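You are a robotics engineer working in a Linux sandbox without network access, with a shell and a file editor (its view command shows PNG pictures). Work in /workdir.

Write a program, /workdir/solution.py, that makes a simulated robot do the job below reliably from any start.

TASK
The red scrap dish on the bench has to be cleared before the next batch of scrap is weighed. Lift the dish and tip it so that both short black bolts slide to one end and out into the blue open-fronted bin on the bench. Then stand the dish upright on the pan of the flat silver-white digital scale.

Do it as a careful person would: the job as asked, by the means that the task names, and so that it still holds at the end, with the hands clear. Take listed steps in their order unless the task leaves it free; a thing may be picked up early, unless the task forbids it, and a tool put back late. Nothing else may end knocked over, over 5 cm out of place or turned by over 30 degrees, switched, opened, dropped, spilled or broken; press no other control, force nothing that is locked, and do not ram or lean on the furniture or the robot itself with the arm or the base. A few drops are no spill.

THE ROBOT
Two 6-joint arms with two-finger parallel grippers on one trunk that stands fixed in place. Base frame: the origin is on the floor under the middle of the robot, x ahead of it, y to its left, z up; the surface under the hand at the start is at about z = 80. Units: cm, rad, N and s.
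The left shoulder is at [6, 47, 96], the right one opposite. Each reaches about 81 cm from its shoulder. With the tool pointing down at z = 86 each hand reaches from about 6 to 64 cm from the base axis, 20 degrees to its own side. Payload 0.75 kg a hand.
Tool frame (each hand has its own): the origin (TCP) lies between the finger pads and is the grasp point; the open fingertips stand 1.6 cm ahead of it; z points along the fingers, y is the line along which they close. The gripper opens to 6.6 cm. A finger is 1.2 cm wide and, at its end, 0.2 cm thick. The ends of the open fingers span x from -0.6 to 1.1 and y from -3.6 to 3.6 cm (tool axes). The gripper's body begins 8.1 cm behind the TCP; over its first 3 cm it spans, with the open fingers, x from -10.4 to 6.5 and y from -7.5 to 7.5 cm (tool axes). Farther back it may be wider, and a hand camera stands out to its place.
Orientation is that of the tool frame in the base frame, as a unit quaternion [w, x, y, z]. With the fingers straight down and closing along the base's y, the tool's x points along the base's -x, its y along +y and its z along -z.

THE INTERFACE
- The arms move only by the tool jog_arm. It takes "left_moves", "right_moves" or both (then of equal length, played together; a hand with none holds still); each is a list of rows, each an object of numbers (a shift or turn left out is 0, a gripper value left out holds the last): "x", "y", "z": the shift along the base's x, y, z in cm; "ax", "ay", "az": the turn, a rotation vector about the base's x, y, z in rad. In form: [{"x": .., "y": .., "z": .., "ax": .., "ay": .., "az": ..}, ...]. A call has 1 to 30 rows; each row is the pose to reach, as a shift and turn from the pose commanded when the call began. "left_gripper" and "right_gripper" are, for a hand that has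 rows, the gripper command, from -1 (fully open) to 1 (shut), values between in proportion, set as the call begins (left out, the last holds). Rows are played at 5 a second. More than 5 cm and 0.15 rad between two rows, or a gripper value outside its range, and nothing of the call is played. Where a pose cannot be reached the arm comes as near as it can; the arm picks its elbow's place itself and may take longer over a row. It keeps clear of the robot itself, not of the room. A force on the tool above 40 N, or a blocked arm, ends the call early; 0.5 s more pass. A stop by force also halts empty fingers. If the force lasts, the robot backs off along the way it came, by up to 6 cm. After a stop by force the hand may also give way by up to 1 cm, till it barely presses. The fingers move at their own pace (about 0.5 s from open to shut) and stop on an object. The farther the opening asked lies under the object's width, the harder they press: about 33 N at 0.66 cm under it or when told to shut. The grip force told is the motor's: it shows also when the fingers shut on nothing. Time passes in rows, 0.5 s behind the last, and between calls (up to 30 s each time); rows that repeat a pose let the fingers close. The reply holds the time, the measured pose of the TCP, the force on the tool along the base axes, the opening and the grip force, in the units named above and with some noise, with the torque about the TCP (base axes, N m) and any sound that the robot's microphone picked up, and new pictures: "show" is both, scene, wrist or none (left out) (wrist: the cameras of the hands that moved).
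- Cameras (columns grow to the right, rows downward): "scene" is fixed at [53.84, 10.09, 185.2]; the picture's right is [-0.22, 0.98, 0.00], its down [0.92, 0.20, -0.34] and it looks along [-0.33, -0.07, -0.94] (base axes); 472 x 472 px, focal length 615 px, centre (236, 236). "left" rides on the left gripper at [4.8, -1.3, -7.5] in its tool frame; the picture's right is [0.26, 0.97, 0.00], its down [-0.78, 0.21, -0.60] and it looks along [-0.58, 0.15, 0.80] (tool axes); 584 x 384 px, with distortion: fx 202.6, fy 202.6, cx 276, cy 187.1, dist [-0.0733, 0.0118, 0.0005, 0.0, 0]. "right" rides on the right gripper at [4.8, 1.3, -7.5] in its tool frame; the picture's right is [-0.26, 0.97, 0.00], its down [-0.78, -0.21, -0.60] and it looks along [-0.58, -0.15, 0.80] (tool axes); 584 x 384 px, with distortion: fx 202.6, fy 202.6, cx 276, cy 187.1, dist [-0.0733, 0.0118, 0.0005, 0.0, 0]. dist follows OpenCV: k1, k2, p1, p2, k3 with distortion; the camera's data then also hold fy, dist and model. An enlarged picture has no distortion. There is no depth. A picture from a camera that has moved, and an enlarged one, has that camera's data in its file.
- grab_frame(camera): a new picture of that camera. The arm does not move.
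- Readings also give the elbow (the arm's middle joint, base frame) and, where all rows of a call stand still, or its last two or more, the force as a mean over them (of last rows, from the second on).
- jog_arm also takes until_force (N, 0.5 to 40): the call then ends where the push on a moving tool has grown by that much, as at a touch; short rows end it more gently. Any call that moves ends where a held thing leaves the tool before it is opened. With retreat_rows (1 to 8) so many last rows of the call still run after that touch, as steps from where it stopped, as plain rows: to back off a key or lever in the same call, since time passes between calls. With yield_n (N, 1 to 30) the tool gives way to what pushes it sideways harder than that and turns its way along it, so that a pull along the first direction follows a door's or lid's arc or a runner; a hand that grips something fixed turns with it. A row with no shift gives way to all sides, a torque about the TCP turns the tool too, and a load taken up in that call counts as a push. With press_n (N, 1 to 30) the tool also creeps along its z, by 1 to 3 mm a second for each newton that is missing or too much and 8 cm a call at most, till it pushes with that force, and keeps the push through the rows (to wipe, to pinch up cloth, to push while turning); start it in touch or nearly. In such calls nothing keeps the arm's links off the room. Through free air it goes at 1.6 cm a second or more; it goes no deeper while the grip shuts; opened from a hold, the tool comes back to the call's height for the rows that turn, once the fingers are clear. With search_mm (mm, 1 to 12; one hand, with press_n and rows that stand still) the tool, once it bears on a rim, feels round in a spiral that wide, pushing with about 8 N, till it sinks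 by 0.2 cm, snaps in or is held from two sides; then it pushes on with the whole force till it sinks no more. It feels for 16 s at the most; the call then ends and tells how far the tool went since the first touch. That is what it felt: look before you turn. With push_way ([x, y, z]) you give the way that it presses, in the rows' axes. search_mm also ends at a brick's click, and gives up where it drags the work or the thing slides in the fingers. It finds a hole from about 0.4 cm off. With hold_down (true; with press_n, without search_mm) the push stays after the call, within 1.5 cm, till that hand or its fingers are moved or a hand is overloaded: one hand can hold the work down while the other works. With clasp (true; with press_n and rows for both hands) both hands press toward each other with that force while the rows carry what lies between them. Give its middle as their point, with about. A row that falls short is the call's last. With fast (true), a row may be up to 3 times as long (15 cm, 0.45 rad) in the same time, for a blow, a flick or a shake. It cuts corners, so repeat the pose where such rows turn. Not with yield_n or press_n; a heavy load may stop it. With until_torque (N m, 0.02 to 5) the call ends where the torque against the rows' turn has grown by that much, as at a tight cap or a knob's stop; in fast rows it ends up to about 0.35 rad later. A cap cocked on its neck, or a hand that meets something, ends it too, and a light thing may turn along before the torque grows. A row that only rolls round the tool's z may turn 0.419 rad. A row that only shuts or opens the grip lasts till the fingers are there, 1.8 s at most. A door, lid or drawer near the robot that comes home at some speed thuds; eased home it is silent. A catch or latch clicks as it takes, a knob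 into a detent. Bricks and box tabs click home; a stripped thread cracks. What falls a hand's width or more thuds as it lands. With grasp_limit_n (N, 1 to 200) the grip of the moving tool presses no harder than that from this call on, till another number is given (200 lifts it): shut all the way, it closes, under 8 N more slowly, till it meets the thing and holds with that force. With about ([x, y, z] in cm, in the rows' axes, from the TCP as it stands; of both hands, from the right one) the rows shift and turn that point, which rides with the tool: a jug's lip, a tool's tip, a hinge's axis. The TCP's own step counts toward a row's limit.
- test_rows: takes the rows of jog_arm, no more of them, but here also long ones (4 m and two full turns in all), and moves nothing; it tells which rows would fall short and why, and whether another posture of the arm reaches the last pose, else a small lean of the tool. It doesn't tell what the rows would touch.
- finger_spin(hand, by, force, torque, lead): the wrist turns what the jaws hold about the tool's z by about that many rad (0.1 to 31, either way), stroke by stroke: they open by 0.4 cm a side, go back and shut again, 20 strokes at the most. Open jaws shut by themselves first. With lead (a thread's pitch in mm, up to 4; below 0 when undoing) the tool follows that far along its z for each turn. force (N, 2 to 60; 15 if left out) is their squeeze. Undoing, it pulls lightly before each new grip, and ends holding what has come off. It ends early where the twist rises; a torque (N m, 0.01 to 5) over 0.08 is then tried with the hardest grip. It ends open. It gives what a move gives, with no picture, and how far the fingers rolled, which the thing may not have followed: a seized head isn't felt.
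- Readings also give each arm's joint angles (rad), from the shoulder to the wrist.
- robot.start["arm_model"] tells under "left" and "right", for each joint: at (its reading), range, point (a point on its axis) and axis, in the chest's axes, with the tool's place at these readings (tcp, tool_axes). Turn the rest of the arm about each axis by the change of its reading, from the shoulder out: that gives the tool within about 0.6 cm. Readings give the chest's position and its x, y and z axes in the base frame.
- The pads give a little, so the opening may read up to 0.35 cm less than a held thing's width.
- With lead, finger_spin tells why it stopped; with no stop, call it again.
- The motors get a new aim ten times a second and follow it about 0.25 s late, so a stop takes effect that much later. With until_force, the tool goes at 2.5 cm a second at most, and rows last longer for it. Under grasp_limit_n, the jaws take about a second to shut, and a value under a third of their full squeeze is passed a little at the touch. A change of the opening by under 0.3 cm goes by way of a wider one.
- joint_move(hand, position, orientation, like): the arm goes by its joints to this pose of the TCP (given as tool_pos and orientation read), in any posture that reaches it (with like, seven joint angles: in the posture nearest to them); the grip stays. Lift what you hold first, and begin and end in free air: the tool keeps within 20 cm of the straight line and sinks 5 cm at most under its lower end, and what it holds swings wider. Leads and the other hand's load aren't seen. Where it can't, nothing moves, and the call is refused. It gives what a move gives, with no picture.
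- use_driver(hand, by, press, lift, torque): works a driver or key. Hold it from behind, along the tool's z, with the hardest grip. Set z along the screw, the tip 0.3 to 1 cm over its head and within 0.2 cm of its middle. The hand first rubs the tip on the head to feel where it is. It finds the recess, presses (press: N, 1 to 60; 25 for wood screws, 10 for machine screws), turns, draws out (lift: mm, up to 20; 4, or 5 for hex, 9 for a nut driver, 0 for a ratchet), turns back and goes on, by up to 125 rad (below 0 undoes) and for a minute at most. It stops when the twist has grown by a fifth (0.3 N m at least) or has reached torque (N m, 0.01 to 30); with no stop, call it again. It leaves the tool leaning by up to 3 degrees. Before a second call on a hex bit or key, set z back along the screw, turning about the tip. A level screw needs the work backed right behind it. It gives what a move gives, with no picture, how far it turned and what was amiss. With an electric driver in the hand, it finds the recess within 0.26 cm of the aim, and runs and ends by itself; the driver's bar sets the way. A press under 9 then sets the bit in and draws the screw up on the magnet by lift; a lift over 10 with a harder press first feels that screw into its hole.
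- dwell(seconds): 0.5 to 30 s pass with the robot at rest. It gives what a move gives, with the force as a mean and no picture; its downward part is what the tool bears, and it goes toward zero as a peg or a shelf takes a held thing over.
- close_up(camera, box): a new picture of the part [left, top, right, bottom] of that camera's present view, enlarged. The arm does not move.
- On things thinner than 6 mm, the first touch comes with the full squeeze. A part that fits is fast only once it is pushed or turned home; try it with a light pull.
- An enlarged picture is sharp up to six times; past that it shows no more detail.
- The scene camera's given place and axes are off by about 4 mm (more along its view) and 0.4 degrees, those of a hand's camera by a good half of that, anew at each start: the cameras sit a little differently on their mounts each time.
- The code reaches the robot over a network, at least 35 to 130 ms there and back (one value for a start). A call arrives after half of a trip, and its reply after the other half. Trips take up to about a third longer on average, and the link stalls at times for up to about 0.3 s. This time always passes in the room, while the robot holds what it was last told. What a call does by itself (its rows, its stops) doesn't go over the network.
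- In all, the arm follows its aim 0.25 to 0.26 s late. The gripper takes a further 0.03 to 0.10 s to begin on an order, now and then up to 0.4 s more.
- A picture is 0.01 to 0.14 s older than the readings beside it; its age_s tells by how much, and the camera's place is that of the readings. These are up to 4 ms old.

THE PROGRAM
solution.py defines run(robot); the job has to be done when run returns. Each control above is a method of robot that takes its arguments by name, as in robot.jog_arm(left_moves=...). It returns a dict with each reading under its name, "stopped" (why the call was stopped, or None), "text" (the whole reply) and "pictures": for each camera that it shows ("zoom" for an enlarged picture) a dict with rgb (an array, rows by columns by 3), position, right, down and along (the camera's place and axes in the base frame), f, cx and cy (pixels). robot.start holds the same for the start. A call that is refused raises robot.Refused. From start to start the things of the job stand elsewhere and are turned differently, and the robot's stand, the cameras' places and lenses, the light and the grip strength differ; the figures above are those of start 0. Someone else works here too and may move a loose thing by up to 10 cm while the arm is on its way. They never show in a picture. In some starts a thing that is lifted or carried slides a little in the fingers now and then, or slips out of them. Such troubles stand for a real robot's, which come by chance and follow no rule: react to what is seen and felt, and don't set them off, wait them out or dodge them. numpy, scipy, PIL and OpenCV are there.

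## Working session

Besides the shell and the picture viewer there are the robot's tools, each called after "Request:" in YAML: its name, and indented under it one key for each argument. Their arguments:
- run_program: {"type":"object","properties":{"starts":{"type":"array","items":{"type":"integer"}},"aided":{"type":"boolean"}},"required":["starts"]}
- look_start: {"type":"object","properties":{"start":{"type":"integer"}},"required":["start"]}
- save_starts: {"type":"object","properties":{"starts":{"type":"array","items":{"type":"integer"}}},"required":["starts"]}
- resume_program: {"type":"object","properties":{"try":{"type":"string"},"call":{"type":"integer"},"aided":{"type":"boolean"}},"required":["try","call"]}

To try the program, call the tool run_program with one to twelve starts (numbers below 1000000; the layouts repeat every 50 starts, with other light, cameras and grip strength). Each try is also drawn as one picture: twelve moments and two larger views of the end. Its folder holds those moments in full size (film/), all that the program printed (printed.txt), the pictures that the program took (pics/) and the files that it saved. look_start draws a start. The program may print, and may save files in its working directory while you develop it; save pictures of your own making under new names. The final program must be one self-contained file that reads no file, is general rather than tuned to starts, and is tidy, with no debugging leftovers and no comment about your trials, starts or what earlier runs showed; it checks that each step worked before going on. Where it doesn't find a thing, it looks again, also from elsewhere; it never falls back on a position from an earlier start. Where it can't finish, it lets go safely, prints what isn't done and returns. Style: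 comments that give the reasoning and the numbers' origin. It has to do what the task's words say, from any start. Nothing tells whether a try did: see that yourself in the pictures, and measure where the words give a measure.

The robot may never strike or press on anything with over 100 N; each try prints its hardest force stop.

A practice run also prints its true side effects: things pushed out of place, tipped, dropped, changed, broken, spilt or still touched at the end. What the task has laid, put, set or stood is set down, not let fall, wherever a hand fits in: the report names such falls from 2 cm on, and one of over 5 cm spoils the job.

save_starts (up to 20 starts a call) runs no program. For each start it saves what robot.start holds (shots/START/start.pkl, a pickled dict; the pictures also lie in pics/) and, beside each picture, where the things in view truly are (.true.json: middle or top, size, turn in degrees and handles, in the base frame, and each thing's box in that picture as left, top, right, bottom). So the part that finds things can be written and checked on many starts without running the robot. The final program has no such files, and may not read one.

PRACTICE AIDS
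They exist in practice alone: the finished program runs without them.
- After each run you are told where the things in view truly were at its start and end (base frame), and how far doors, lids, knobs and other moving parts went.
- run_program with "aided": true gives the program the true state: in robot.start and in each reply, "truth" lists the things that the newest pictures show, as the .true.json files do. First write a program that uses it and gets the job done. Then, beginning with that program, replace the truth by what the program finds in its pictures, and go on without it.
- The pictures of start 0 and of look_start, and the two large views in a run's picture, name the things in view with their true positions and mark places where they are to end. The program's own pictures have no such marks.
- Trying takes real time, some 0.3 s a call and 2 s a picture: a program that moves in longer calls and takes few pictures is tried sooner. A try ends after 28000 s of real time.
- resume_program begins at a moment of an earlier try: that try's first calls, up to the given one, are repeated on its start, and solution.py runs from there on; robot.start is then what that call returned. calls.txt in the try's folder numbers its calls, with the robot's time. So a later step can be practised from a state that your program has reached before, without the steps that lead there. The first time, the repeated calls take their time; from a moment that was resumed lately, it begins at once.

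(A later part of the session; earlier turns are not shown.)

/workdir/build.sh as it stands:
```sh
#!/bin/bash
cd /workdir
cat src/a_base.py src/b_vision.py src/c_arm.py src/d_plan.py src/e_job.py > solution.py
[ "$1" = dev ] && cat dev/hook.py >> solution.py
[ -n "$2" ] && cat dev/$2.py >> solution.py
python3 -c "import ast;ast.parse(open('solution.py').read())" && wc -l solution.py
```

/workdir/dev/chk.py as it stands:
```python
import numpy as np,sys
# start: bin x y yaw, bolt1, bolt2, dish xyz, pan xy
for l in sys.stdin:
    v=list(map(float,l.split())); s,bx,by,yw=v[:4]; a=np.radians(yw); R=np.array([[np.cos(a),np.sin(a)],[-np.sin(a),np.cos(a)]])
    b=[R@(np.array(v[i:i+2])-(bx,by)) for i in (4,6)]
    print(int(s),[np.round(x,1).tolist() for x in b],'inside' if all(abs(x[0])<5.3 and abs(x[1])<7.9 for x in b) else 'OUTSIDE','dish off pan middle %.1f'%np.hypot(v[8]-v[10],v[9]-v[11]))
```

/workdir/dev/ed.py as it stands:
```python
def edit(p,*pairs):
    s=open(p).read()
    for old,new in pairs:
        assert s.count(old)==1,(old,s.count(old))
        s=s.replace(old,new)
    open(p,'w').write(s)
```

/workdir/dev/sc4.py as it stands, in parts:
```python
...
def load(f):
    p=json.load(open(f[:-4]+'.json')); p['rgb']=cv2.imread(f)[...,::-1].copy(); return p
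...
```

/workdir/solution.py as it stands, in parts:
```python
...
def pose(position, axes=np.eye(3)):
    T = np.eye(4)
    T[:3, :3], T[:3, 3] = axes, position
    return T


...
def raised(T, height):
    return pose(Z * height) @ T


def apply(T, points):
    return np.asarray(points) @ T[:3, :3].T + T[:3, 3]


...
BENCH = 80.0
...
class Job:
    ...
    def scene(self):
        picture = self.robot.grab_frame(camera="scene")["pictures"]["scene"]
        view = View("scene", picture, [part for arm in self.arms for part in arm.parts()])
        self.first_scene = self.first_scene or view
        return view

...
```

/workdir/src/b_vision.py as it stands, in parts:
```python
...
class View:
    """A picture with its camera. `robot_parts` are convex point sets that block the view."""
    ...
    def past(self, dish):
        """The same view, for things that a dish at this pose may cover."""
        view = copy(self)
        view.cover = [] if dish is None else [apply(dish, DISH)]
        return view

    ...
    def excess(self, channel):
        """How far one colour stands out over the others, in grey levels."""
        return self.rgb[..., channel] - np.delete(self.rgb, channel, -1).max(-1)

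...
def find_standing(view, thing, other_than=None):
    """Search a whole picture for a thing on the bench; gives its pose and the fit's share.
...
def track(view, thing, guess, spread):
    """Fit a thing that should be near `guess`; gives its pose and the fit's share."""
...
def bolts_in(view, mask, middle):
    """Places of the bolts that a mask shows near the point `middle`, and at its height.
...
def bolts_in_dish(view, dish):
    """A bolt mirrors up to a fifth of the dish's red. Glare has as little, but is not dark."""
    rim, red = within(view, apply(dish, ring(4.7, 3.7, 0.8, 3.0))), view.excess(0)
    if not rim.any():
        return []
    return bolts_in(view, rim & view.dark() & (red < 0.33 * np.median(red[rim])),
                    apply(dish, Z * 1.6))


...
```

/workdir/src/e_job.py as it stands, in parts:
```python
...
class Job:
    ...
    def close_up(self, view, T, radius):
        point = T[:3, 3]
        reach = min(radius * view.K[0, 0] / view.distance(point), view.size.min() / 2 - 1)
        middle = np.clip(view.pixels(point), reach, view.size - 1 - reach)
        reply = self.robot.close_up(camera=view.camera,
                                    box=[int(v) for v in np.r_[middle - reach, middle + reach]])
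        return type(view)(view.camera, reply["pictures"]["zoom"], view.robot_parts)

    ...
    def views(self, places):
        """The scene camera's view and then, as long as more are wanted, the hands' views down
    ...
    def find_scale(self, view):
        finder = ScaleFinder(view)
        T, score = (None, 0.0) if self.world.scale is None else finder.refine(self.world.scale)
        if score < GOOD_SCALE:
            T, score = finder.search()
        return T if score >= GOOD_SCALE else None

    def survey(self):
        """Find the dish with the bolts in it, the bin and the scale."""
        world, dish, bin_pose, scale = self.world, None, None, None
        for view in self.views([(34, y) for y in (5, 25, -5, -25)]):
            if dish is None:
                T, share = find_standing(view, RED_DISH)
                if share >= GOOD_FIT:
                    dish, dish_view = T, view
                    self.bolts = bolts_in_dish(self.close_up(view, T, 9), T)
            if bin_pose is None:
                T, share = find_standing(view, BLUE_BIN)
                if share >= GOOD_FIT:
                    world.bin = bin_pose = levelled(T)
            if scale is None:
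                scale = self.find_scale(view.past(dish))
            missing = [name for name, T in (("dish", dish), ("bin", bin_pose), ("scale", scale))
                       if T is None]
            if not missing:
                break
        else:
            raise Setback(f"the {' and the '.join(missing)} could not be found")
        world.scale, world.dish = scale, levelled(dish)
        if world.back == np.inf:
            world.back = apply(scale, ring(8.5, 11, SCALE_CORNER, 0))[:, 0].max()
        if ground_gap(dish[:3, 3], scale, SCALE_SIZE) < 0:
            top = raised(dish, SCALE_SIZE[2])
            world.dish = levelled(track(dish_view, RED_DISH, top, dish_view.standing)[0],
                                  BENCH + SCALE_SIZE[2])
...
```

```bash
cd /workdir && python3 - <<'EOF'
import sys; sys.path.insert(0,'dev')
from ed import edit
edit('src/e_job.py',
('''        world, dish, bin_pose, scale = self.world, None, None, None
        for view in self.views([(34, y) for y in (5, 25, -5, -25)]):
''','''        world, dish, bin_pose, scale = self.world, None, None, None
        places = [np.array([36, y, BENCH]) for y in (5, -25, 25, -5)]    # along the bench's front
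        for view in self.views(places):
'''),
('''                scale = self.find_scale(view.past(dish))
            missing''','''                scale = self.find_scale(view.past(dish))
            # Glare may hide the scale's fine edge, which then still shows in enlarged pictures.
            for place in places:
                if scale is None and view.camera == "scene":
                    scale = self.find_scale(self.close_up(view, pose(place), 22).past(dish))
            missing'''))
edit('src/b_vision.py',
('''    return bolts_in(view, rim & view.dark() & (red < 0.33 * np.median(red[rim])),
                    apply(dish, Z * 1.6))
''','''    # In a burnt-out picture a bolt's head is grey, with half of the dish's brightness.
    dark = view.dark() | (view.rgb.max(-1) < 0.65 * np.median(view.rgb.max(-1)[rim]))
    return bolts_in(view, rim & dark & (red < 0.33 * np.median(red[rim])), apply(dish, Z * 1.6))
'''))
EOF
./build.sh && awk 'length>100' solution.py && cat > dev/bd.py <<'EOF'
import sys, json, glob, numpy as np, cv2, os
sys.path.insert(0,'/workdir'); sys.path.insert(0,'/workdir/dev')
import solution as S, solution_052 as O
from multiprocessing import Pool
def one(f):
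    cv2.setNumThreads(1)
    p=json.load(open(f[:-4]+'.json')); p['rgb']=cv2.imread(f)[...,::-1].copy()
    if p['position'][2]<150: return None
    v=S.View('scene',p,[])
    if (v.excess(0)>38).mean()<0.1: return None
    T,sh=S.find_standing(v,S.RED_DISH)
    if sh<0.6:
        if T is None: return None
        T,sh=S.track(v,S.RED_DISH,S.raised(T,1.8),v.standing)
        if sh<0.6: return None
    return f,len(O.bolts_in_dish(v,T)),len(S.bolts_in_dish(v,T))
fs=[f for f in sorted(glob.glob('runs/*/pics/*_zoom.png')) if int(f[5:8])>=33]
print(len(fs))
with Pool(2) as p: R=[r for r in p.map(one,fs,8) if r]
import collections; print(len(R),collections.Counter(r[1:] for r in R)); print([r for r in R if r[1]!=r[2]])
EOF
OMP_NUM_THREADS=1 OPENBLAS_NUM_THREADS=1 timeout 560 python3 dev/bd.py
```

```text
1534 solution.py
1195
633 Counter({(0, 0): 337, (2, 2): 224, (1, 1): 54, (4, 4): 9, (3, 3): 4, (5, 5): 2, (1, 2): 2, (0, 2): 1})
[('runs/061_start592/pics/007_zoom.png', 1, 2), ('runs/061_start592/pics/040_zoom.png', 1, 2), ('runs/061_start592/pics/065_zoom.png', 0, 2)]
```

Request:
run_program:
  starts: [592,542,522,593,544,572,550]

```text
start 592: the program ran to its end; ended at 236 s after 167 calls; force stops 0; side effects: none; picture: runs/062_start592/film.png
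truly, at the start (base frame, cm): scrap dish middle [35.0, 5.0, 81.5], turned -90.0 degrees; reject bin middle [30.5, 32.6, 83.7], turned -23.0 degrees; short reject bolt middle [35.0, 6.5, 81.6], turned -90.0 degrees; short reject bolt middle [35.0, 3.5, 81.6], turned -90.0 degrees; digital scale pan top [37.8, -17.0, 81.8], turned -90.0 degrees; digital scale middle [36.0, -17.0, 80.9], turned -90.0 degrees; digital scale tare button middle [27.4, -22.5, 81.9], slid to -0.0 (shut 0.0, open 0.2); left nest clamp middle [60.5, -6.9, 88.2], turned to 0.0 degrees (shut 0.0, open 100.0); flange bolt middle [54.5, 20.5, 82.6], turned -90.0 degrees; flange bolt middle [54.5, 16.0, 82.6], turned -67.0 degrees; direction switch middle [61.4, 44.0, 107.5], slid to 0.0 (shut 0.0, open 1.2); alignment pin middle [54.5, 0.0, 82.7], turned -70.0 degrees; flange bolt middle [54.5, 11.5, 82.6], turned -44.0 degrees; alignment pin middle [54.5, 3.5, 82.7], turned -90.0 degrees; battery pack middle [62.0, 47.0, 111.9], turned -90.0 degrees; flange bolt middle [58.0, 20.5, 82.6], turned -21.0 degrees
truly, at the end (base frame, cm): scrap dish middle [37.8, -16.7, 83.3], turned -90.0 degrees; reject bin middle [30.6, 32.6, 83.7], turned -23.0 degrees; short reject bolt middle [32.5, 39.1, 81.2], turned 91.0 degrees; short reject bolt middle [25.6, 29.4, 81.4], turned 59.0 degrees; digital scale pan top [37.8, -17.0, 81.8], turned -90.0 degrees; digital scale tare button middle [27.4, -22.5, 81.9], slid to -0.0 (shut 0.0, open 0.2); digital scale middle [36.0, -17.0, 80.9], turned -90.0 degrees
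truly, parts that move: digital scale tare button slides from 0 (shut) to 2 (open) mm: -0 at the start, -0 to -0 on the way, -0 at the end; left nest clamp turns from 0 (shut) to 100 (open) degrees: 0 at the start, 0 to 0 on the way, 0 at the end; direction switch slides from 0 (shut) to 12 (open) mm: 0 at the start, 0 to 0 on the way, 0 at the end; test bolt turns from 0 (shut) to 790 (open) degrees: 0 at the start, 0 to 0 on the way, 0 at the end; left bench drawer slides from 0 (shut) to 330 (open) mm: 0 at the start, 0 to 0 on the way, 0 at the end; right bench drawer slides from 0 (shut) to 330 (open) mm: 0 at the start, 0 to 0 on the way, 0 at the end
Setback: the dish has slid too far to be tipped.
Setback: the dish has been moved.
Done: both bolts are in the bin and the dish stands on the scale.

start 542: the program ran to its end; ended at 136 s after 104 calls; force stops 0; side effects: none; picture: runs/062_start542/film.png
truly, at the start (base frame, cm): scrap dish middle [35.0, 5.0, 81.5], turned -90.0 degrees; reject bin middle [30.5, 32.6, 83.7], turned -23.0 degrees; short reject bolt middle [35.0, 6.5, 81.6], turned -90.0 degrees; short reject bolt middle [35.0, 3.5, 81.6], turned -90.0 degrees; digital scale pan top [37.8, -17.0, 81.8], turned -90.0 degrees; flange bolt middle [54.5, 20.5, 82.6], turned -90.0 degrees; flange bolt middle [54.5, 16.0, 82.6], turned -67.0 degrees; direction switch middle [61.4, 44.0, 107.5], slid to 0.0 (shut 0.0, open 1.2); flange bolt middle [54.5, 11.5, 82.6], turned -44.0 degrees; right nest clamp middle [60.5, -55.1, 88.2], turned to 0.0 degrees (shut 0.0, open 100.0); digital scale tare button middle [27.4, -22.5, 81.9], slid to -0.0 (shut 0.0, open 0.2); flange bolt middle [58.0, 20.5, 82.6], turned -21.0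 degrees; battery pack middle [62.0, 47.0, 111.9], turned -90.0 degrees; flange bolt middle [58.0, 16.0, 82.6], turned 2.0 degrees; flange bolt middle [58.0, 11.5, 82.6], turned 25.0 degrees; test bolt middle [60.0, 32.5, 85.6], turned to 0.0 degrees (shut 0.0, open 790.0)
truly, at the end (base frame, cm): scrap dish middle [37.8, -17.1, 83.3], turned -89.0 degrees; reject bin middle [30.5, 32.6, 83.7], turned -23.0 degrees; short reject bolt middle [34.8, 37.3, 81.7], turned 112.0 degrees; short reject bolt middle [31.7, 27.6, 81.2], turned -20.0 degrees; digital scale pan top [37.8, -17.0, 81.8], turned -90.0 degrees; digital scale tare button middle [27.4, -22.5, 81.9], slid to -0.0 (shut 0.0, open 0.2); digital scale middle [36.0, -17.0, 80.9], turned -90.0 degrees
truly, parts that move: direction switch slides from 0 (shut) to 12 (open) mm: 0 at the start, 0 to 0 on the way, 0 at the end; right nest clamp turns from 0 (shut) to 100 (open) degrees: 0 at the start, 0 to 0 on the way, 0 at the end; digital scale tare button slides from 0 (shut) to 2 (open) mm: -0 at the start, -0 to -0 on the way, -0 at the end; test bolt turns from 0 (shut) to 790 (open) degrees: 0 at the start, 0 to 0 on the way, 0 at the end; left nest clamp turns from 0 (shut) to 100 (open) degrees: 0 at the start, 0 to 0 on the way, 0 at the end; left bench drawer slides from 0 (shut) to 330 (open) mm: 0 at the start, 0 to 0 on the way, 0 at the end; right bench drawer slides from 0 (shut) to 330 (open) mm: 0 at the start, 0 to 0 on the way, 0 at the end
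Done: both bolts are in the bin and the dish stands on the scale.

start 522: the program ran to its end; ended at 178 s after 143 calls; force stops 0; side effects: none; picture: runs/062_start522/film.png
truly, at the start (base frame, cm): scrap dish middle [40.0, -5.0, 81.5], turned -90.0 degrees; reject bin middle [40.5, 17.6, 83.7], turned 139.0 degrees; short reject bolt middle [40.0, -3.5, 81.6], turned -90.0 degrees; short reject bolt middle [40.0, -6.5, 81.6], turned -90.0 degrees; digital scale pan top [42.8, -27.0, 81.8], turned -90.0 degrees; digital scale tare button middle [32.4, -32.5, 81.9], slid to -0.0 (shut 0.0, open 0.2); digital scale middle [41.0, -27.0, 80.9], turned -90.0 degrees; left nest clamp middle [65.5, -16.9, 88.2], turned to 0.0 degrees (shut 0.0, open 100.0); alignment pin middle [59.5, -10.0, 82.7], turned -70.0 degrees; flange bolt middle [59.5, 6.0, 82.6], turned -67.0 degrees; flange bolt middle [59.5, 10.5, 82.6], turned -90.0 degrees; flange bolt middle [59.5, 1.5, 82.6], turned -44.0 degrees; alignment pin middle [59.5, -6.5, 82.7], turned -90.0 degrees
truly, at the end (base frame, cm): scrap dish middle [42.6, -27.1, 83.3], turned -97.0 degrees; reject bin middle [40.5, 17.6, 83.7], turned 139.0 degrees; short reject bolt middle [34.9, 17.4, 81.2], turned 166.0 degrees; short reject bolt middle [43.1, 15.9, 81.7], turned 90.0 degrees; digital scale pan top [42.8, -27.0, 81.8], turned -90.0 degrees; digital scale tare button middle [32.4, -32.5, 81.9], slid to -0.0 (shut 0.0, open 0.2); digital scale middle [41.0, -27.0, 80.9], turned -90.0 degrees
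truly, parts that move: digital scale tare button slides from 0 (shut) to 2 (open) mm: -0 at the start, -0 to -0 on the way, -0 at the end; left nest clamp turns from 0 (shut) to 100 (open) degrees: 0 at the start, 0 to 0 on the way, 0 at the end; test bolt turns from 0 (shut) to 790 (open) degrees: 0 at the start, 0 to 0 on the way, 0 at the end; scanner trigger slides from 0 (shut) to 4 (open) mm: -0 at the start, -0 to -0 on the way, -0 at the end
Done: both bolts are in the bin and the dish stands on the scale.

start 593: the program ran to its end; ended at 185 s after 155 calls; force stops 0; side effects: none; picture: runs/062_start593/film.png
truly, at the start (base frame, cm): scrap dish middle [35.0, -5.0, 81.5], turned -90.0 degrees; reject bin middle [31.5, 11.3, 83.7], turned -123.0 degrees; short reject bolt middle [35.0, -3.5, 81.6], turned -90.0 degrees; short reject bolt middle [35.0, -6.5, 81.6], turned -90.0 degrees; digital scale pan top [37.8, -27.0, 81.8], turned -90.0 degrees; digital scale middle [36.0, -27.0, 80.9], turned -90.0 degrees; digital scale tare button middle [27.4, -32.5, 81.9], slid to -0.0 (shut 0.0, open 0.2); left nest clamp middle [60.5, -16.9, 88.2], turned to 0.0 degrees (shut 0.0, open 100.0); alignment pin middle [54.5, -10.0, 82.7], turned -70.0 degrees; flange bolt middle [54.5, 6.0, 82.6], turned -67.0 degrees; flange bolt middle [54.5, 1.5, 82.6], turned -44.0 degrees; flange bolt middle [54.5, 10.5, 82.6], turned -90.0 degrees; alignment pin middle [54.5, -6.5, 82.7], turned -90.0 degrees; flange bolt middle [58.0, 6.0, 82.6], turned 2.0 degrees; flange bolt middle [58.0, 1.5, 82.6], turned 25.0 degrees; flange bolt middle [58.0, 10.5, 82.6], turned -21.0 degrees
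truly, at the end (base frame, cm): scrap dish middle [37.7, -26.9, 83.3], turned 154.0 degrees; reject bin middle [31.5, 11.3, 83.7], turned -123.0 degrees; short reject bolt middle [37.0, 11.9, 81.7], turned -54.0 degrees; short reject bolt middle [31.1, 9.6, 81.2], turned 113.0 degrees; digital scale pan top [37.8, -27.0, 81.8], turned -90.0 degrees; digital scale tare button middle [27.4, -32.5, 81.9], slid to -0.0 (shut 0.0, open 0.2); digital scale middle [36.0, -27.0, 80.9], turned -90.0 degrees
truly, parts that move: digital scale tare button slides from 0 (shut) to 2 (open) mm: -0 at the start, -0 to -0 on the way, -0 at the end; left nest clamp turns from 0 (shut) to 100 (open) degrees: 0 at the start, 0 to 0 on the way, 0 at the end; test bolt turns from 0 (shut) to 790 (open) degrees: 0 at the start, 0 to 0 on the way, 0 at the end; right bench drawer slides from 0 (shut) to 330 (open) mm: 0 at the start, 0 to 0 on the way, 0 at the end
Setback: the dish has been moved.
Done: both bolts are in the bin and the dish stands on the scale.

start 544: the program ran to its end; ended at 191 s after 144 calls; force stops 0; side effects: none; picture: runs/062_start544/film.png
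truly, at the start (base frame, cm): scrap dish middle [35.0, 5.0, 81.5], turned -90.0 degrees; reject bin middle [30.5, 28.5, 83.7], turned -88.0 degrees; short reject bolt middle [35.0, 6.5, 81.6], turned -90.0 degrees; short reject bolt middle [35.0, 3.5, 81.6], turned -90.0 degrees; digital scale pan top [37.8, -17.0, 81.8], turned -90.0 degrees; direction switch middle [61.4, 44.0, 107.5], slid to 0.0 (shut 0.0, open 1.2); right nest clamp middle [60.5, -55.1, 88.2], turned to 0.0 degrees (shut 0.0, open 100.0); digital scale tare button middle [27.4, -22.5, 81.9], slid to -0.0 (shut 0.0, open 0.2); flange bolt middle [54.5, 20.5, 82.6], turned -90.0 degrees; flange bolt middle [54.5, 16.0, 82.6], turned -67.0 degrees; battery pack middle [62.0, 47.0, 111.9], turned -90.0 degrees; flange bolt middle [54.5, 11.5, 82.6], turned -44.0 degrees; flange bolt middle [58.0, 20.5, 82.6], turned -21.0 degrees; flange bolt middle [58.0, 16.0, 82.6], turned 2.0 degrees
truly, at the end (base frame, cm): scrap dish middle [37.6, -16.7, 83.3], turned -90.0 degrees; reject bin middle [30.5, 28.5, 83.7], turned -88.0 degrees; short reject bolt middle [26.9, 24.4, 81.2], turned 81.0 degrees; short reject bolt middle [32.7, 28.0, 81.2], turned -116.0 degrees; digital scale pan top [37.8, -17.0, 81.8], turned -90.0 degrees; digital scale tare button middle [27.4, -22.5, 81.9], slid to -0.0 (shut 0.0, open 0.2); digital scale middle [36.0, -17.0, 80.9], turned -90.0 degrees
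truly, parts that move: direction switch slides from 0 (shut) to 12 (open) mm: 0 at the start, 0 to 0 on the way, 0 at the end; right nest clamp turns from 0 (shut) to 100 (open) degrees: 0 at the start, 0 to 0 on the way, 0 at the end; digital scale tare button slides from 0 (shut) to 2 (open) mm: -0 at the start, -0 to -0 on the way, -0 at the end; test bolt turns from 0 (shut) to 790 (open) degrees: 0 at the start, 0 to 0 on the way, 0 at the end; left nest clamp turns from 0 (shut) to 100 (open) degrees: 0 at the start, 0 to 0 on the way, 0 at the end; right bench drawer slides from 0 (shut) to 330 (open) mm: 0 at the start, 0 to 0 on the way, 0 at the end
Setback: the dish has slid too far to be tipped.
Done: both bolts are in the bin and the dish stands on the scale.

start 572: the program ran to its end; ended at 224 s after 185 calls; force stops 0; side effects: none; picture: runs/062_start572/film.png
truly, at the start (base frame, cm): scrap dish middle [40.0, -5.0, 81.5], turned -90.0 degrees; reject bin middle [40.5, 17.6, 83.7], turned 139.0 degrees; short reject bolt middle [40.0, -3.5, 81.6], turned -90.0 degrees; short reject bolt middle [40.0, -6.5, 81.6], turned -90.0 degrees; digital scale pan top [42.8, -27.0, 81.8], turned -90.0 degrees; digital scale tare button middle [32.4, -32.5, 81.9], slid to -0.0 (shut 0.0, open 0.2); digital scale middle [41.0, -27.0, 80.9], turned -90.0 degrees; flange bolt middle [59.5, 10.5, 82.6], turned -90.0 degrees; flange bolt middle [59.5, 6.0, 82.6], turned -67.0 degrees
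truly, at the end (base frame, cm): scrap dish middle [42.7, -27.2, 83.3], turned -65.0 degrees; reject bin middle [40.4, 17.5, 83.7], turned 139.0 degrees; short reject bolt middle [41.0, 17.1, 81.4], turned -37.0 degrees; short reject bolt middle [33.4, 15.5, 81.2], turned 137.0 degrees; digital scale pan top [42.8, -27.0, 81.8], turned -90.0 degrees; digital scale tare button middle [32.4, -32.5, 81.9], slid to -0.0 (shut 0.0, open 0.2); digital scale middle [41.0, -27.0, 80.9], turned -90.0 degrees
truly, parts that move: digital scale tare button slides from 0 (shut) to 2 (open) mm: -0 at the start, -0 to -0 on the way, -0 at the end; left nest clamp turns from 0 (shut) to 100 (open) degrees: 0 at the start, 0 to 0 on the way, 0 at the end; test bolt turns from 0 (shut) to 790 (open) degrees: 0 at the start, 0 to 0 on the way, 0 at the end
Setback: the dish has slid too far to be tipped.
Done: both bolts are in the bin and the dish stands on the scale.

start 550: the program ran to its end; ended at 171 s after 150 calls; force stops 0; side effects: none; picture: runs/062_start550/film.png
truly, at the start (base frame, cm): scrap dish middle [35.0, 5.0, 81.5], turned -90.0 degrees; reject bin middle [33.1, 24.4, 83.7], turned -103.0 degrees; short reject bolt middle [35.0, 6.5, 81.6], turned -90.0 degrees; short reject bolt middle [35.0, 3.5, 81.6], turned -90.0 degrees; digital scale pan top [37.8, -17.0, 81.8], turned -90.0 degrees; digital scale middle [36.0, -17.0, 80.9], turned -90.0 degrees; digital scale tare button middle [27.4, -22.5, 81.9], slid to -0.0 (shut 0.0, open 0.2); flange bolt middle [54.5, 20.5, 82.6], turned -90.0 degrees; flange bolt middle [54.5, 16.0, 82.6], turned -67.0 degrees; direction switch middle [61.4, 44.0, 107.5], slid to 0.0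 (shut 0.0, open 1.2); flange bolt middle [54.5, 11.5, 82.6], turned -44.0 degrees; left nest clamp middle [60.5, -6.9, 88.2], turned to 0.0 degrees (shut 0.0, open 100.0); flange bolt middle [58.0, 20.5, 82.6], turned -21.0 degrees; battery pack middle [62.0, 47.0, 111.9], turned -90.0 degrees; alignment pin middle [54.5, 0.0, 82.7], turned -70.0 degrees; flange bolt middle [58.0, 16.0, 82.6], turned 2.0 degrees
truly, at the end (base frame, cm): scrap dish middle [38.0, -16.7, 83.3], turned -83.0 degrees; reject bin middle [33.1, 24.4, 83.7], turned -103.0 degrees; short reject bolt middle [39.0, 19.4, 81.7], turned -139.0 degrees; short reject bolt middle [30.8, 23.9, 81.2], turned -171.0 degrees; digital scale pan top [37.8, -17.0, 81.8], turned -90.0 degrees; digital scale tare button middle [27.4, -22.5, 81.9], slid to -0.0 (shut 0.0, open 0.2); digital scale middle [36.0, -17.0, 80.9], turned -90.0 degrees
truly, parts that move: digital scale tare button slides from 0 (shut) to 2 (open) mm: -0 at the start, -0 to -0 on the way, -0 at the end; direction switch slides from 0 (shut) to 12 (open) mm: 0 at the start, 0 to 0 on the way, 0 at the end; left nest clamp turns from 0 (shut) to 100 (open) degrees: 0 at the start, 0 to 0 on the way, 0 at the end; test bolt turns from 0 (shut) to 790 (open) degrees: 0 at the start, 0 to 0 on the way, 0 at the end; right bench drawer slides from 0 (shut) to 330 (open) mm: 0 at the start, 0 to 0 on the way, 0 at the end
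Setback: the left hand did not get where it was sent.
Setback: the left hand did not get where it was sent.
Done: both bolts are in the bin and the dish stands on the scale.
```

```bash
cd /workdir && cp solution.py dev/solution_062.py && rm -rf dev/src_v4 && cp -r src dev/src_v4 && python3 dev/chk.py <<EOF
592 30.6 32.6 -23 32.5 39.1 25.6 29.4 37.8 -16.7 37.8 -17.0
542 30.5 32.6 -23 34.8 37.3 31.7 27.6 37.8 -17.1 37.8 -17.0
522 40.5 17.6 139 34.9 17.4 43.1 15.9 42.6 -27.1 42.8 -27.0
593 31.5 11.3 -123 37.0 11.9 31.1 9.6 37.7 -26.9 37.8 -27.0
544 30.5 28.5 -88 26.9 24.4 32.7 28.0 37.6 -16.7 37.8 -17.0
572 40.4 17.5 139 41.0 17.1 33.4 15.5 42.7 -27.2 42.8 -27.0
550 33.1 24.4 -103 39.0 19.4 30.8 23.9 38.0 -16.7 37.8 -17.0
EOF
awk '{printf "%s:%s:%s ", $1,$2,$4}' runs/062_start550/calls.txt | sed 's/grab_frame/g/g; s/jog_arm/J/g; s/close_up/z/g' | cut -c1-1100; echo; sed -n '/def play/,$p' src/c_arm.py | head -5; grep -n "def " src/c_arm.py | tr '\n' ' '; sed -n '/def follow/,/def carry/p' src/c_arm.py
```

```text
592 [[-0.8, 6.7], [-3.4, -4.9]] inside dish off pan middle 0.3
542 [[2.1, 6.0], [3.1, -4.1]] inside dish off pan middle 0.1
522 [[4.1, 3.8], [-3.1, -0.4]] inside dish off pan middle 0.2
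593 [[-3.5, 4.3], [1.6, 0.6]] inside dish off pan middle 0.1
544 [[4.0, -3.7], [0.6, 2.2]] inside dish off pan middle 0.4
572 [[-0.7, -0.1], [4.0, 6.1]] inside dish off pan middle 0.2
550 [[3.5, 6.9], [1.0, -2.1]] inside dish off pan middle 0.4
1:3.5:J 2:6.9:J 3:7.0:g 4:7.3:z 5:11.5:g 6:17.9:J 7:18.0:g 8:19.6:J 9:19.7:g 10:20.7:J 11:20.8:g 12:21.1:g 13:22.6:J 14:22.8:g 15:24.7:J 16:26.3:J 17:26.4:g 18:26.7:g 19:28.1:J 20:29.1:J 21:29.2:g 22:29.4:g 23:30.1:g 24:31.5:J 25:32.9:J 26:33.0:g 27:33.3:g 28:33.9:g 29:37.4:J 30:37.5:g 31:37.8:g 32:38.4:z 33:40.0:J 34:40.1:g 35:41.4:J 36:42.3:J 37:43.1:J 38:43.9:J 39:44.9:J 40:45.7:J 41:46.5:J 42:47.3:J 43:48.1:J 44:49.0:J 45:49.8:J 46:50.6:J 47:52.4:J 48:54.2:J 49:57.5:J 50:57.6:g 51:57.8:z 52:58.6:g 53:63.9:J 54:64.0:g 55:65.7:J 56:65.8:g 57:67.0:J 58:67.1:g 59:67.3:g 60:69.1:J 61:70.1:J 62:70.9:J 63:71.0:g 64:73.0:J 65:74.6:J 66:74.7:g 67:75.0:g 68:78.3:J 69:78.4:g 70:78.7:g 71:78.8:z 72:82.8:J 73:82.9:g 74:83.1:g 75:83.3:z 76:86.5:J 77:86.6:g 78:86.8:z 79:90.7:J 80:92.4:dwell 81:98.0:J 82:98.1:g 83:98.4:g 84:102.3:J 85:102.5:g 86:102.7:g 87:103.2:z 88:105.0:J 89:105.1:g 90:106.3:J 91:107.2:J 92:108.0:J 93:108.8:J 94:109.6:J 95:110.4:J 96:111.2:J 97:112.1:J 98:112.9:J 99:113.7:J 100:114.5:J 101:115.3:J 102:116.2:J 103:118.0:J 104:119.8:J 105:123.2:J 106:123.4:g 107:123.6:z 108:124

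17:    def __init__(self, robot, side): 39:    def tool(self): 45:    def opening(self): 49:    def upthrust(self): 54:    def dish(self): 58:    def holding(self): 62:    def forward(self, joints): 72:    def inverse(self, poses): 78:        def angle_at(near, far): 92:    def leeway(self, path): 100:    def swing(self, start, end): 107:    def parts(self): 115:    def follow(self, path, pace=3.0, turn_pace=0.12, opening=None): 131:    def carry(self, path): 135:    def retrace(self, way): 140:    def jog(self, poses, opening=None): 154:    def grip(self, opening): 158:    def nudge(self, target, pace): 164:    def touch_down(self, tool_height):     def follow(self, path, pace=3.0, turn_pace=0.12, opening=None):
        """Move the aim through the poses, by at most `pace` cm and `turn_pace` rad a row."""
        path = [self.aim] + list(path)
        costs = [max(1e-6, *np.divide(apart(a, b), (pace, turn_pace)))
                 for a, b in zip(path, path[1:])]
        marks = np.r_[0, np.cumsum(costs)]
        stations = np.linspace(0, marks[-1], int(np.ceil(marks[-1])) + 1)[1:]
        at = np.interp(stations, marks, np.arange(len(path)))
        legs = np.minimum(at.astype(int), len(costs) - 1)
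        rows = [blend(path[leg], path[leg + 1], share) for leg, share in zip(legs, at - legs)]
        for first in range(0, len(rows), 30):
            self.jog(rows[first:first + 30], opening)
        if apart(self.tool, self.aim)[0] > 4:
            self.aim = self.tool
            raise Setback(f"the {self.side} hand did not get where it was sent")

    def carry(self, path):
```

View /workdir/runs/062_start550/film.png

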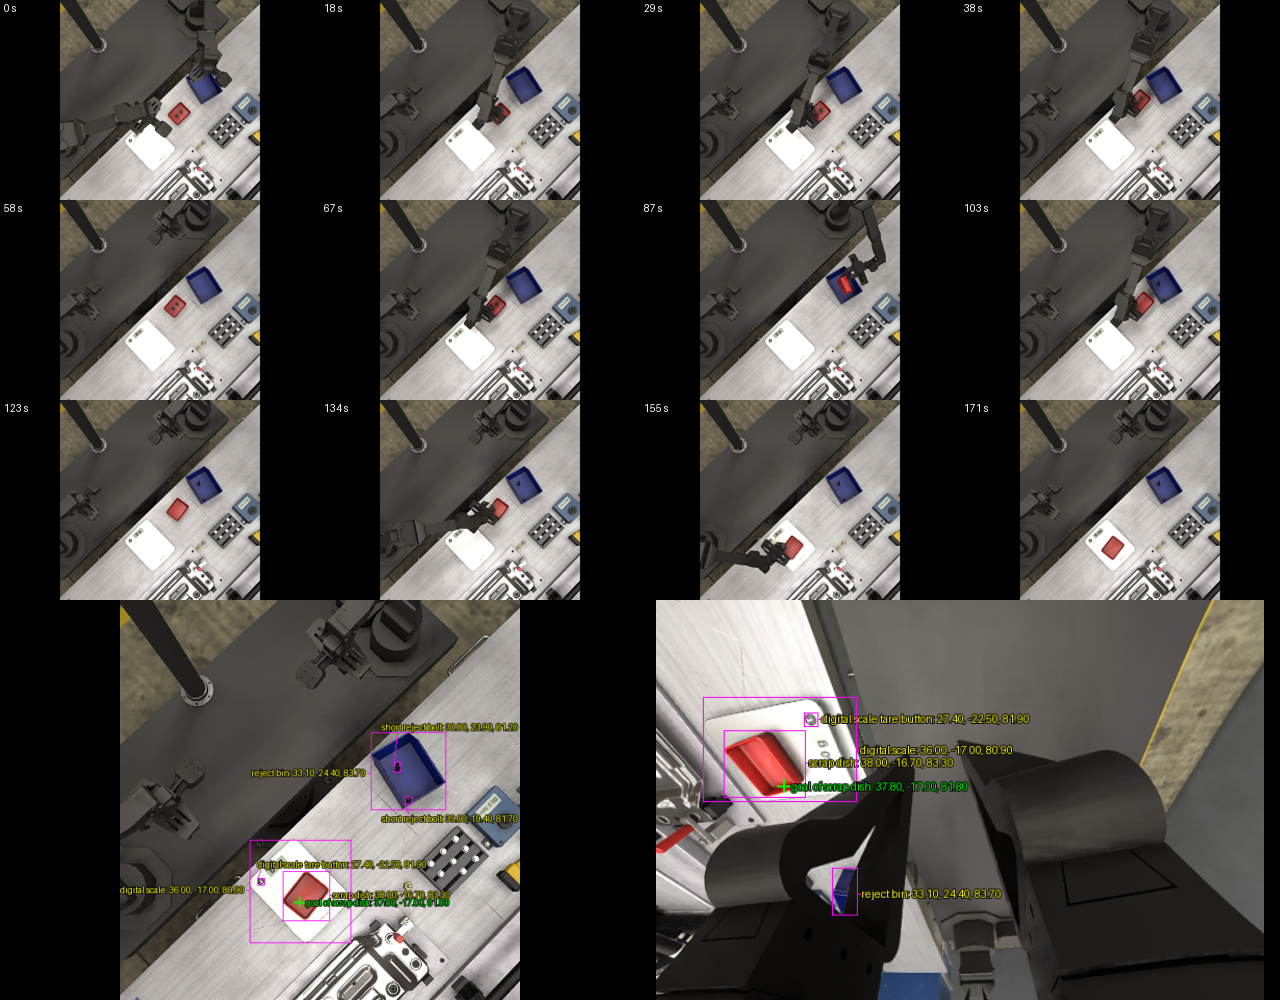

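```bash
cd /workdir && ls runs | tail -10 && cat runs/062_start550/printed.txt && cat runs/062_start550/calls.txt | cut -c1-220 | head -60
```

```text
061_start562
061_start566
061_start592
062_start522
062_start542
062_start544
062_start550
062_start572
062_start592
062_start593
Setback: the left hand did not get where it was sent.
Setback: the left hand did not get where it was sent.
Done: both bolts are in the bin and the dish stands on the scale.
1 3.5 s jog_arm
2 6.9 s jog_arm
3 7.0 s grab_frame
4 7.3 s close_up
5 11.5 s grab_frame
6 17.9 s jog_arm
7 18.0 s grab_frame
8 19.6 s jog_arm
9 19.7 s grab_frame
10 20.7 s jog_arm
11 20.8 s grab_frame
12 21.1 s grab_frame
13 22.6 s jog_arm
14 22.8 s grab_frame
15 24.7 s jog_arm
16 26.3 s jog_arm
17 26.4 s grab_frame
18 26.7 s grab_frame
19 28.1 s jog_arm
20 29.1 s jog_arm
21 29.2 s grab_frame
22 29.4 s grab_frame
23 30.1 s grab_frame
24 31.5 s jog_arm
25 32.9 s jog_arm
26 33.0 s grab_frame
27 33.3 s grab_frame
28 33.9 s grab_frame
29 37.4 s jog_arm
30 37.5 s grab_frame
31 37.8 s grab_frame
32 38.4 s close_up
33 40.0 s jog_arm
34 40.1 s grab_frame
35 41.4 s jog_arm
36 42.3 s jog_arm
37 43.1 s jog_arm
38 43.9 s jog_arm
39 44.9 s jog_arm
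40 45.7 s jog_arm
41 46.5 s jog_arm
42 47.3 s jog_arm
43 48.1 s jog_arm
44 49.0 s jog_arm
45 49.8 s jog_arm
46 50.6 s jog_arm
47 52.4 s jog_arm
48 54.2 s jog_arm
49 57.5 s jog_arm
50 57.6 s grab_frame
51 57.8 s close_up
52 58.6 s grab_frame
53 63.9 s jog_arm
54 64.0 s grab_frame
55 65.7 s jog_arm
56 65.8 s grab_frame
57 67.0 s jog_arm
58 67.1 s grab_frame
59 67.3 s grab_frame
60 69.1 s jog_arm
```

```bash
cd /workdir && cat src/c_arm.py
```

```text
# ---------------------------------------------------------------- moving

FULL_OPENING = 6.6
WALL_OPENING = 2.4    # 1 cm of play on each side of the wall, and room beside the bolts
BOLT_OPENING = 4.4    # the same play for a bolt, however it lies


class Arm:
    """One arm: its kinematics, its readings and its moves.

    The joints have friction, so the tool rests up to 0.5 cm above its aim after going down
    and 1.7 cm below it after going up. Rows count from the aim, which is therefore tracked.
    """

    def __init__(self, robot, side):
        self.robot, self.side, self.reading = robot, side, robot.start
        model = robot.start["arm_model"][side]
        _, self.shoulder, _, elbow, _, wrist, _ = (np.array(model["point"])
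                                                   + robot.start["chest position"])
        self.upper, self.fore = norm(elbow - self.shoulder), norm(wrist - elbow)
        self.hand = norm(np.subtract(model["tcp"], model["point"][5]))
        # The upper arm is cranked: it leans this much more than its joint reads.
        lean_axis = np.array(model["axis"][1])
        self.crank = np.arctan2(np.cross(Z, elbow - self.shoulder) @ lean_axis,
                                (elbow - self.shoulder)[2]) - model["at"][1]
        self.sense = np.sign(model["axis"][0][2])    # the arms' yaw and roll joints are mirrored
        self.limits = np.delete(model["range"], 2, axis=0)    # the third joint is a dummy
        self.aim = self.tool
        self.grasp = None    # the tool's pose in the frame of the dish that it holds
        self.trail = []      # the way that it has carried the dish
        # At rest the hand hangs beside its shoulder with its bracket turned toward the other
        # arm: there it hides nothing of the bench, even from a scene camera behind the robot.
        outward = np.sign(self.shoulder[1])
        self.rest = level(6, 24 * outward, 106, -outward * np.pi / 2) @ pose(0, turn(Y * np.pi))

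    @property
    def tool(self):
        quaternion = np.roll(self.reading[self.side + "_orientation"], -1)
        return pose(self.reading[self.side + "_tool_pos"],
                    Rotation.from_quat(quaternion).as_matrix())

    @property
    def opening(self):
        return self.reading[self.side + "_gripper_width"]

    @property
    def upthrust(self):
        """Upward force on the tool; the joints' friction alone makes -10 to 10 N of it."""
        return self.reading[self.side + "_contact_force"][2]

    @property
    def dish(self):
        return self.tool @ inv(self.grasp)

    @property
    def holding(self):
        """Shut on the dish's wall the jaws read about 0.2 cm, on nothing 0.01."""
        return 0.07 < self.opening < 1.9 and self.reading[self.side + "_gripper_force"] > 5

    def forward(self, joints):
        """Tool poses for rows of joint angles."""
        yaw, lift, bend, roll, pitch, twist = np.asarray(joints).T
        base = spin(Z, self.sense * yaw)
        forearm = base @ spin(Y, lift + bend)
        axes = forearm @ spin(Z, self.sense * roll) @ spin(Y, pitch) @ spin(Z, self.sense * twist)
        places = (self.shoulder + self.upper * (base @ spin(Y, lift + self.crank))[:, :, 2]
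                  + self.fore * forearm[:, :, 2] + self.hand * axes[:, :, 2])
        return [pose(*entry) for entry in zip(places, axes)]

    def inverse(self, poses):
        """Joint angles (elbow up, wrist bent down) and the reach to spare, for tool poses."""
        poses = np.asarray(poses)
        wrist = poses[:, :3, 3] - self.hand * poses[:, :3, 2] - self.shoulder
        span = norm(wrist, axis=1)

        def angle_at(near, far):
            return np.arccos(np.clip((near ** 2 + span ** 2 - far ** 2) / (2 * near * span), -1, 1))

        yaw = np.arctan2(wrist[:, 1], wrist[:, 0])
        slant = np.arccos(wrist[:, 2] / span)
        lift = slant - angle_at(self.upper, self.fore) - self.crank
        forearm = slant + angle_at(self.fore, self.upper)
        M = (spin(Z, yaw) @ spin(Y, forearm)).transpose(0, 2, 1) @ poses[:, :3, :3]
        joints = np.c_[self.sense * yaw, lift, forearm - lift,
                       self.sense * np.arctan2(M[:, 1, 2], M[:, 0, 2]),
                       np.arccos(np.clip(M[:, 2, 2], -1, 1)),
                       self.sense * np.arctan2(M[:, 2, 1], -M[:, 2, 0])]
        return joints, self.upper + self.fore - span

    def leeway(self, path):
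        """How far (rad) a path stays from joint limits, full stretch and a straight wrist."""
        joints, spare = self.inverse(path)
        if len(path) > 1 and np.abs(np.diff(joints, axis=0)).max() > 0.7:
            return -1.0    # a joint would have to jump
        return min((joints - self.limits[:, 0]).min(), (self.limits[:, 1] - joints).min(),
                   joints[:, 4].min() - 0.2, spare.min() / 15)

    def swing(self, start, end):
        """A path on which all joints turn evenly; good for an empty hand in free air."""
        a, b = self.inverse([start, end])[0]
        count = 2 + int(np.abs(b - a).max() / 0.08)
        return self.forward(np.linspace(a, b, count)[1:-1].reshape(-1, 6)) + [end] \
            if count > 2 else [end]

    def parts(self):
        """The arm's convex parts in the base frame, fingers first."""
        tool = self.tool
        wrist, elbow = apply(tool, -Z * self.hand), np.array(self.reading[self.side + "_elbow"])
        cube = corners((-4, 4), (-4, 4), (-4, 4))
        return ([apply(tool, part) for part in hand_parts(self.opening)]
                + [np.vstack([cube + elbow, cube + other]) for other in (wrist, self.shoulder)])

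    def follow(self, path, pace=3.0, turn_pace=0.12, opening=None):
        """Move the aim through the poses, by at most `pace` cm and `turn_pace` rad a row."""
        path = [self.aim] + list(path)
        costs = [max(1e-6, *np.divide(apart(a, b), (pace, turn_pace)))
                 for a, b in zip(path, path[1:])]
        marks = np.r_[0, np.cumsum(costs)]
        stations = np.linspace(0, marks[-1], int(np.ceil(marks[-1])) + 1)[1:]
        at = np.interp(stations, marks, np.arange(len(path)))
        legs = np.minimum(at.astype(int), len(costs) - 1)
        rows = [blend(path[leg], path[leg + 1], share) for leg, share in zip(legs, at - legs)]
        for first in range(0, len(rows), 30):
            self.jog(rows[first:first + 30], opening)
        if apart(self.tool, self.aim)[0] > 4:
            self.aim = self.tool
            raise Setback(f"the {self.side} hand did not get where it was sent")

    def carry(self, path):
        self.trail += path
        self.follow(path, pace=2.0)

    def retrace(self, way):
        """Go back along a way from the pose reached, higher by what the arm trails going up."""
        reached = np.argmin([sum(apart(T, self.aim)) for T in way])
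        self.follow([raised(T, 1.5) for T in way[reached::-1]], pace=2.0, turn_pace=0.1)

    def jog(self, poses, opening=None):
        moves = [dict(zip(("x", "y", "z", "ax", "ay", "az"),
                          map(float, np.r_[T[:3, 3] - self.aim[:3, 3],
                                           rotvec(T[:3, :3] @ self.aim[:3, :3].T)])))
                 for T in poses]
        order = {self.side + "_moves": moves}
        if opening is not None:
            order[self.side + "_gripper"] = 1 - 2 * opening / FULL_OPENING
        self.reading = self.robot.jog_arm(**order)
        self.aim = poses[-1]
        if self.reading["stopped"]:
            self.aim = self.tool
            raise Setback(f"the {self.side} arm stopped: {self.reading['stopped']}")

    def grip(self, opening):
        """Set the jaws; five rows cover their 0.5 s of travel and a late start."""
        self.jog([self.aim] * 5, opening)

    def nudge(self, target, pace):
        """Shift the aim by what the measured pose lacks, so that friction's offset is kept."""
        tool = self.tool
        self.follow([pose(self.aim[:3, 3] + target[:3, 3] - tool[:3, 3],
                          target[:3, :3] @ tool[:3, :3].T @ self.aim[:3, :3])], pace)

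    def touch_down(self, tool_height):
        """Go down in small steps until something bears the hand or what it holds, which
        should happen with the tool about so high over the bench."""
        free = None
        while self.upthrust < (15 if free is None else free) + 5:
            height = self.tool[2, 3]
            if height < BENCH + tool_height - 3:
                raise Setback("nothing was felt under the hand")
            self.jog([raised(self.aim, -0.4)])
            # Friction reads like a touch until the arm slides. It then settles at 4 to 8 N,
            # but reads less as long as only some of the joints slide.
            if free is None and height - self.tool[2, 3] > 0.25:
                free = max(self.upthrust, 6)
        self.jog([raised(self.aim, 0.6)])    # takes the push off, so that the fingers do not sink
```

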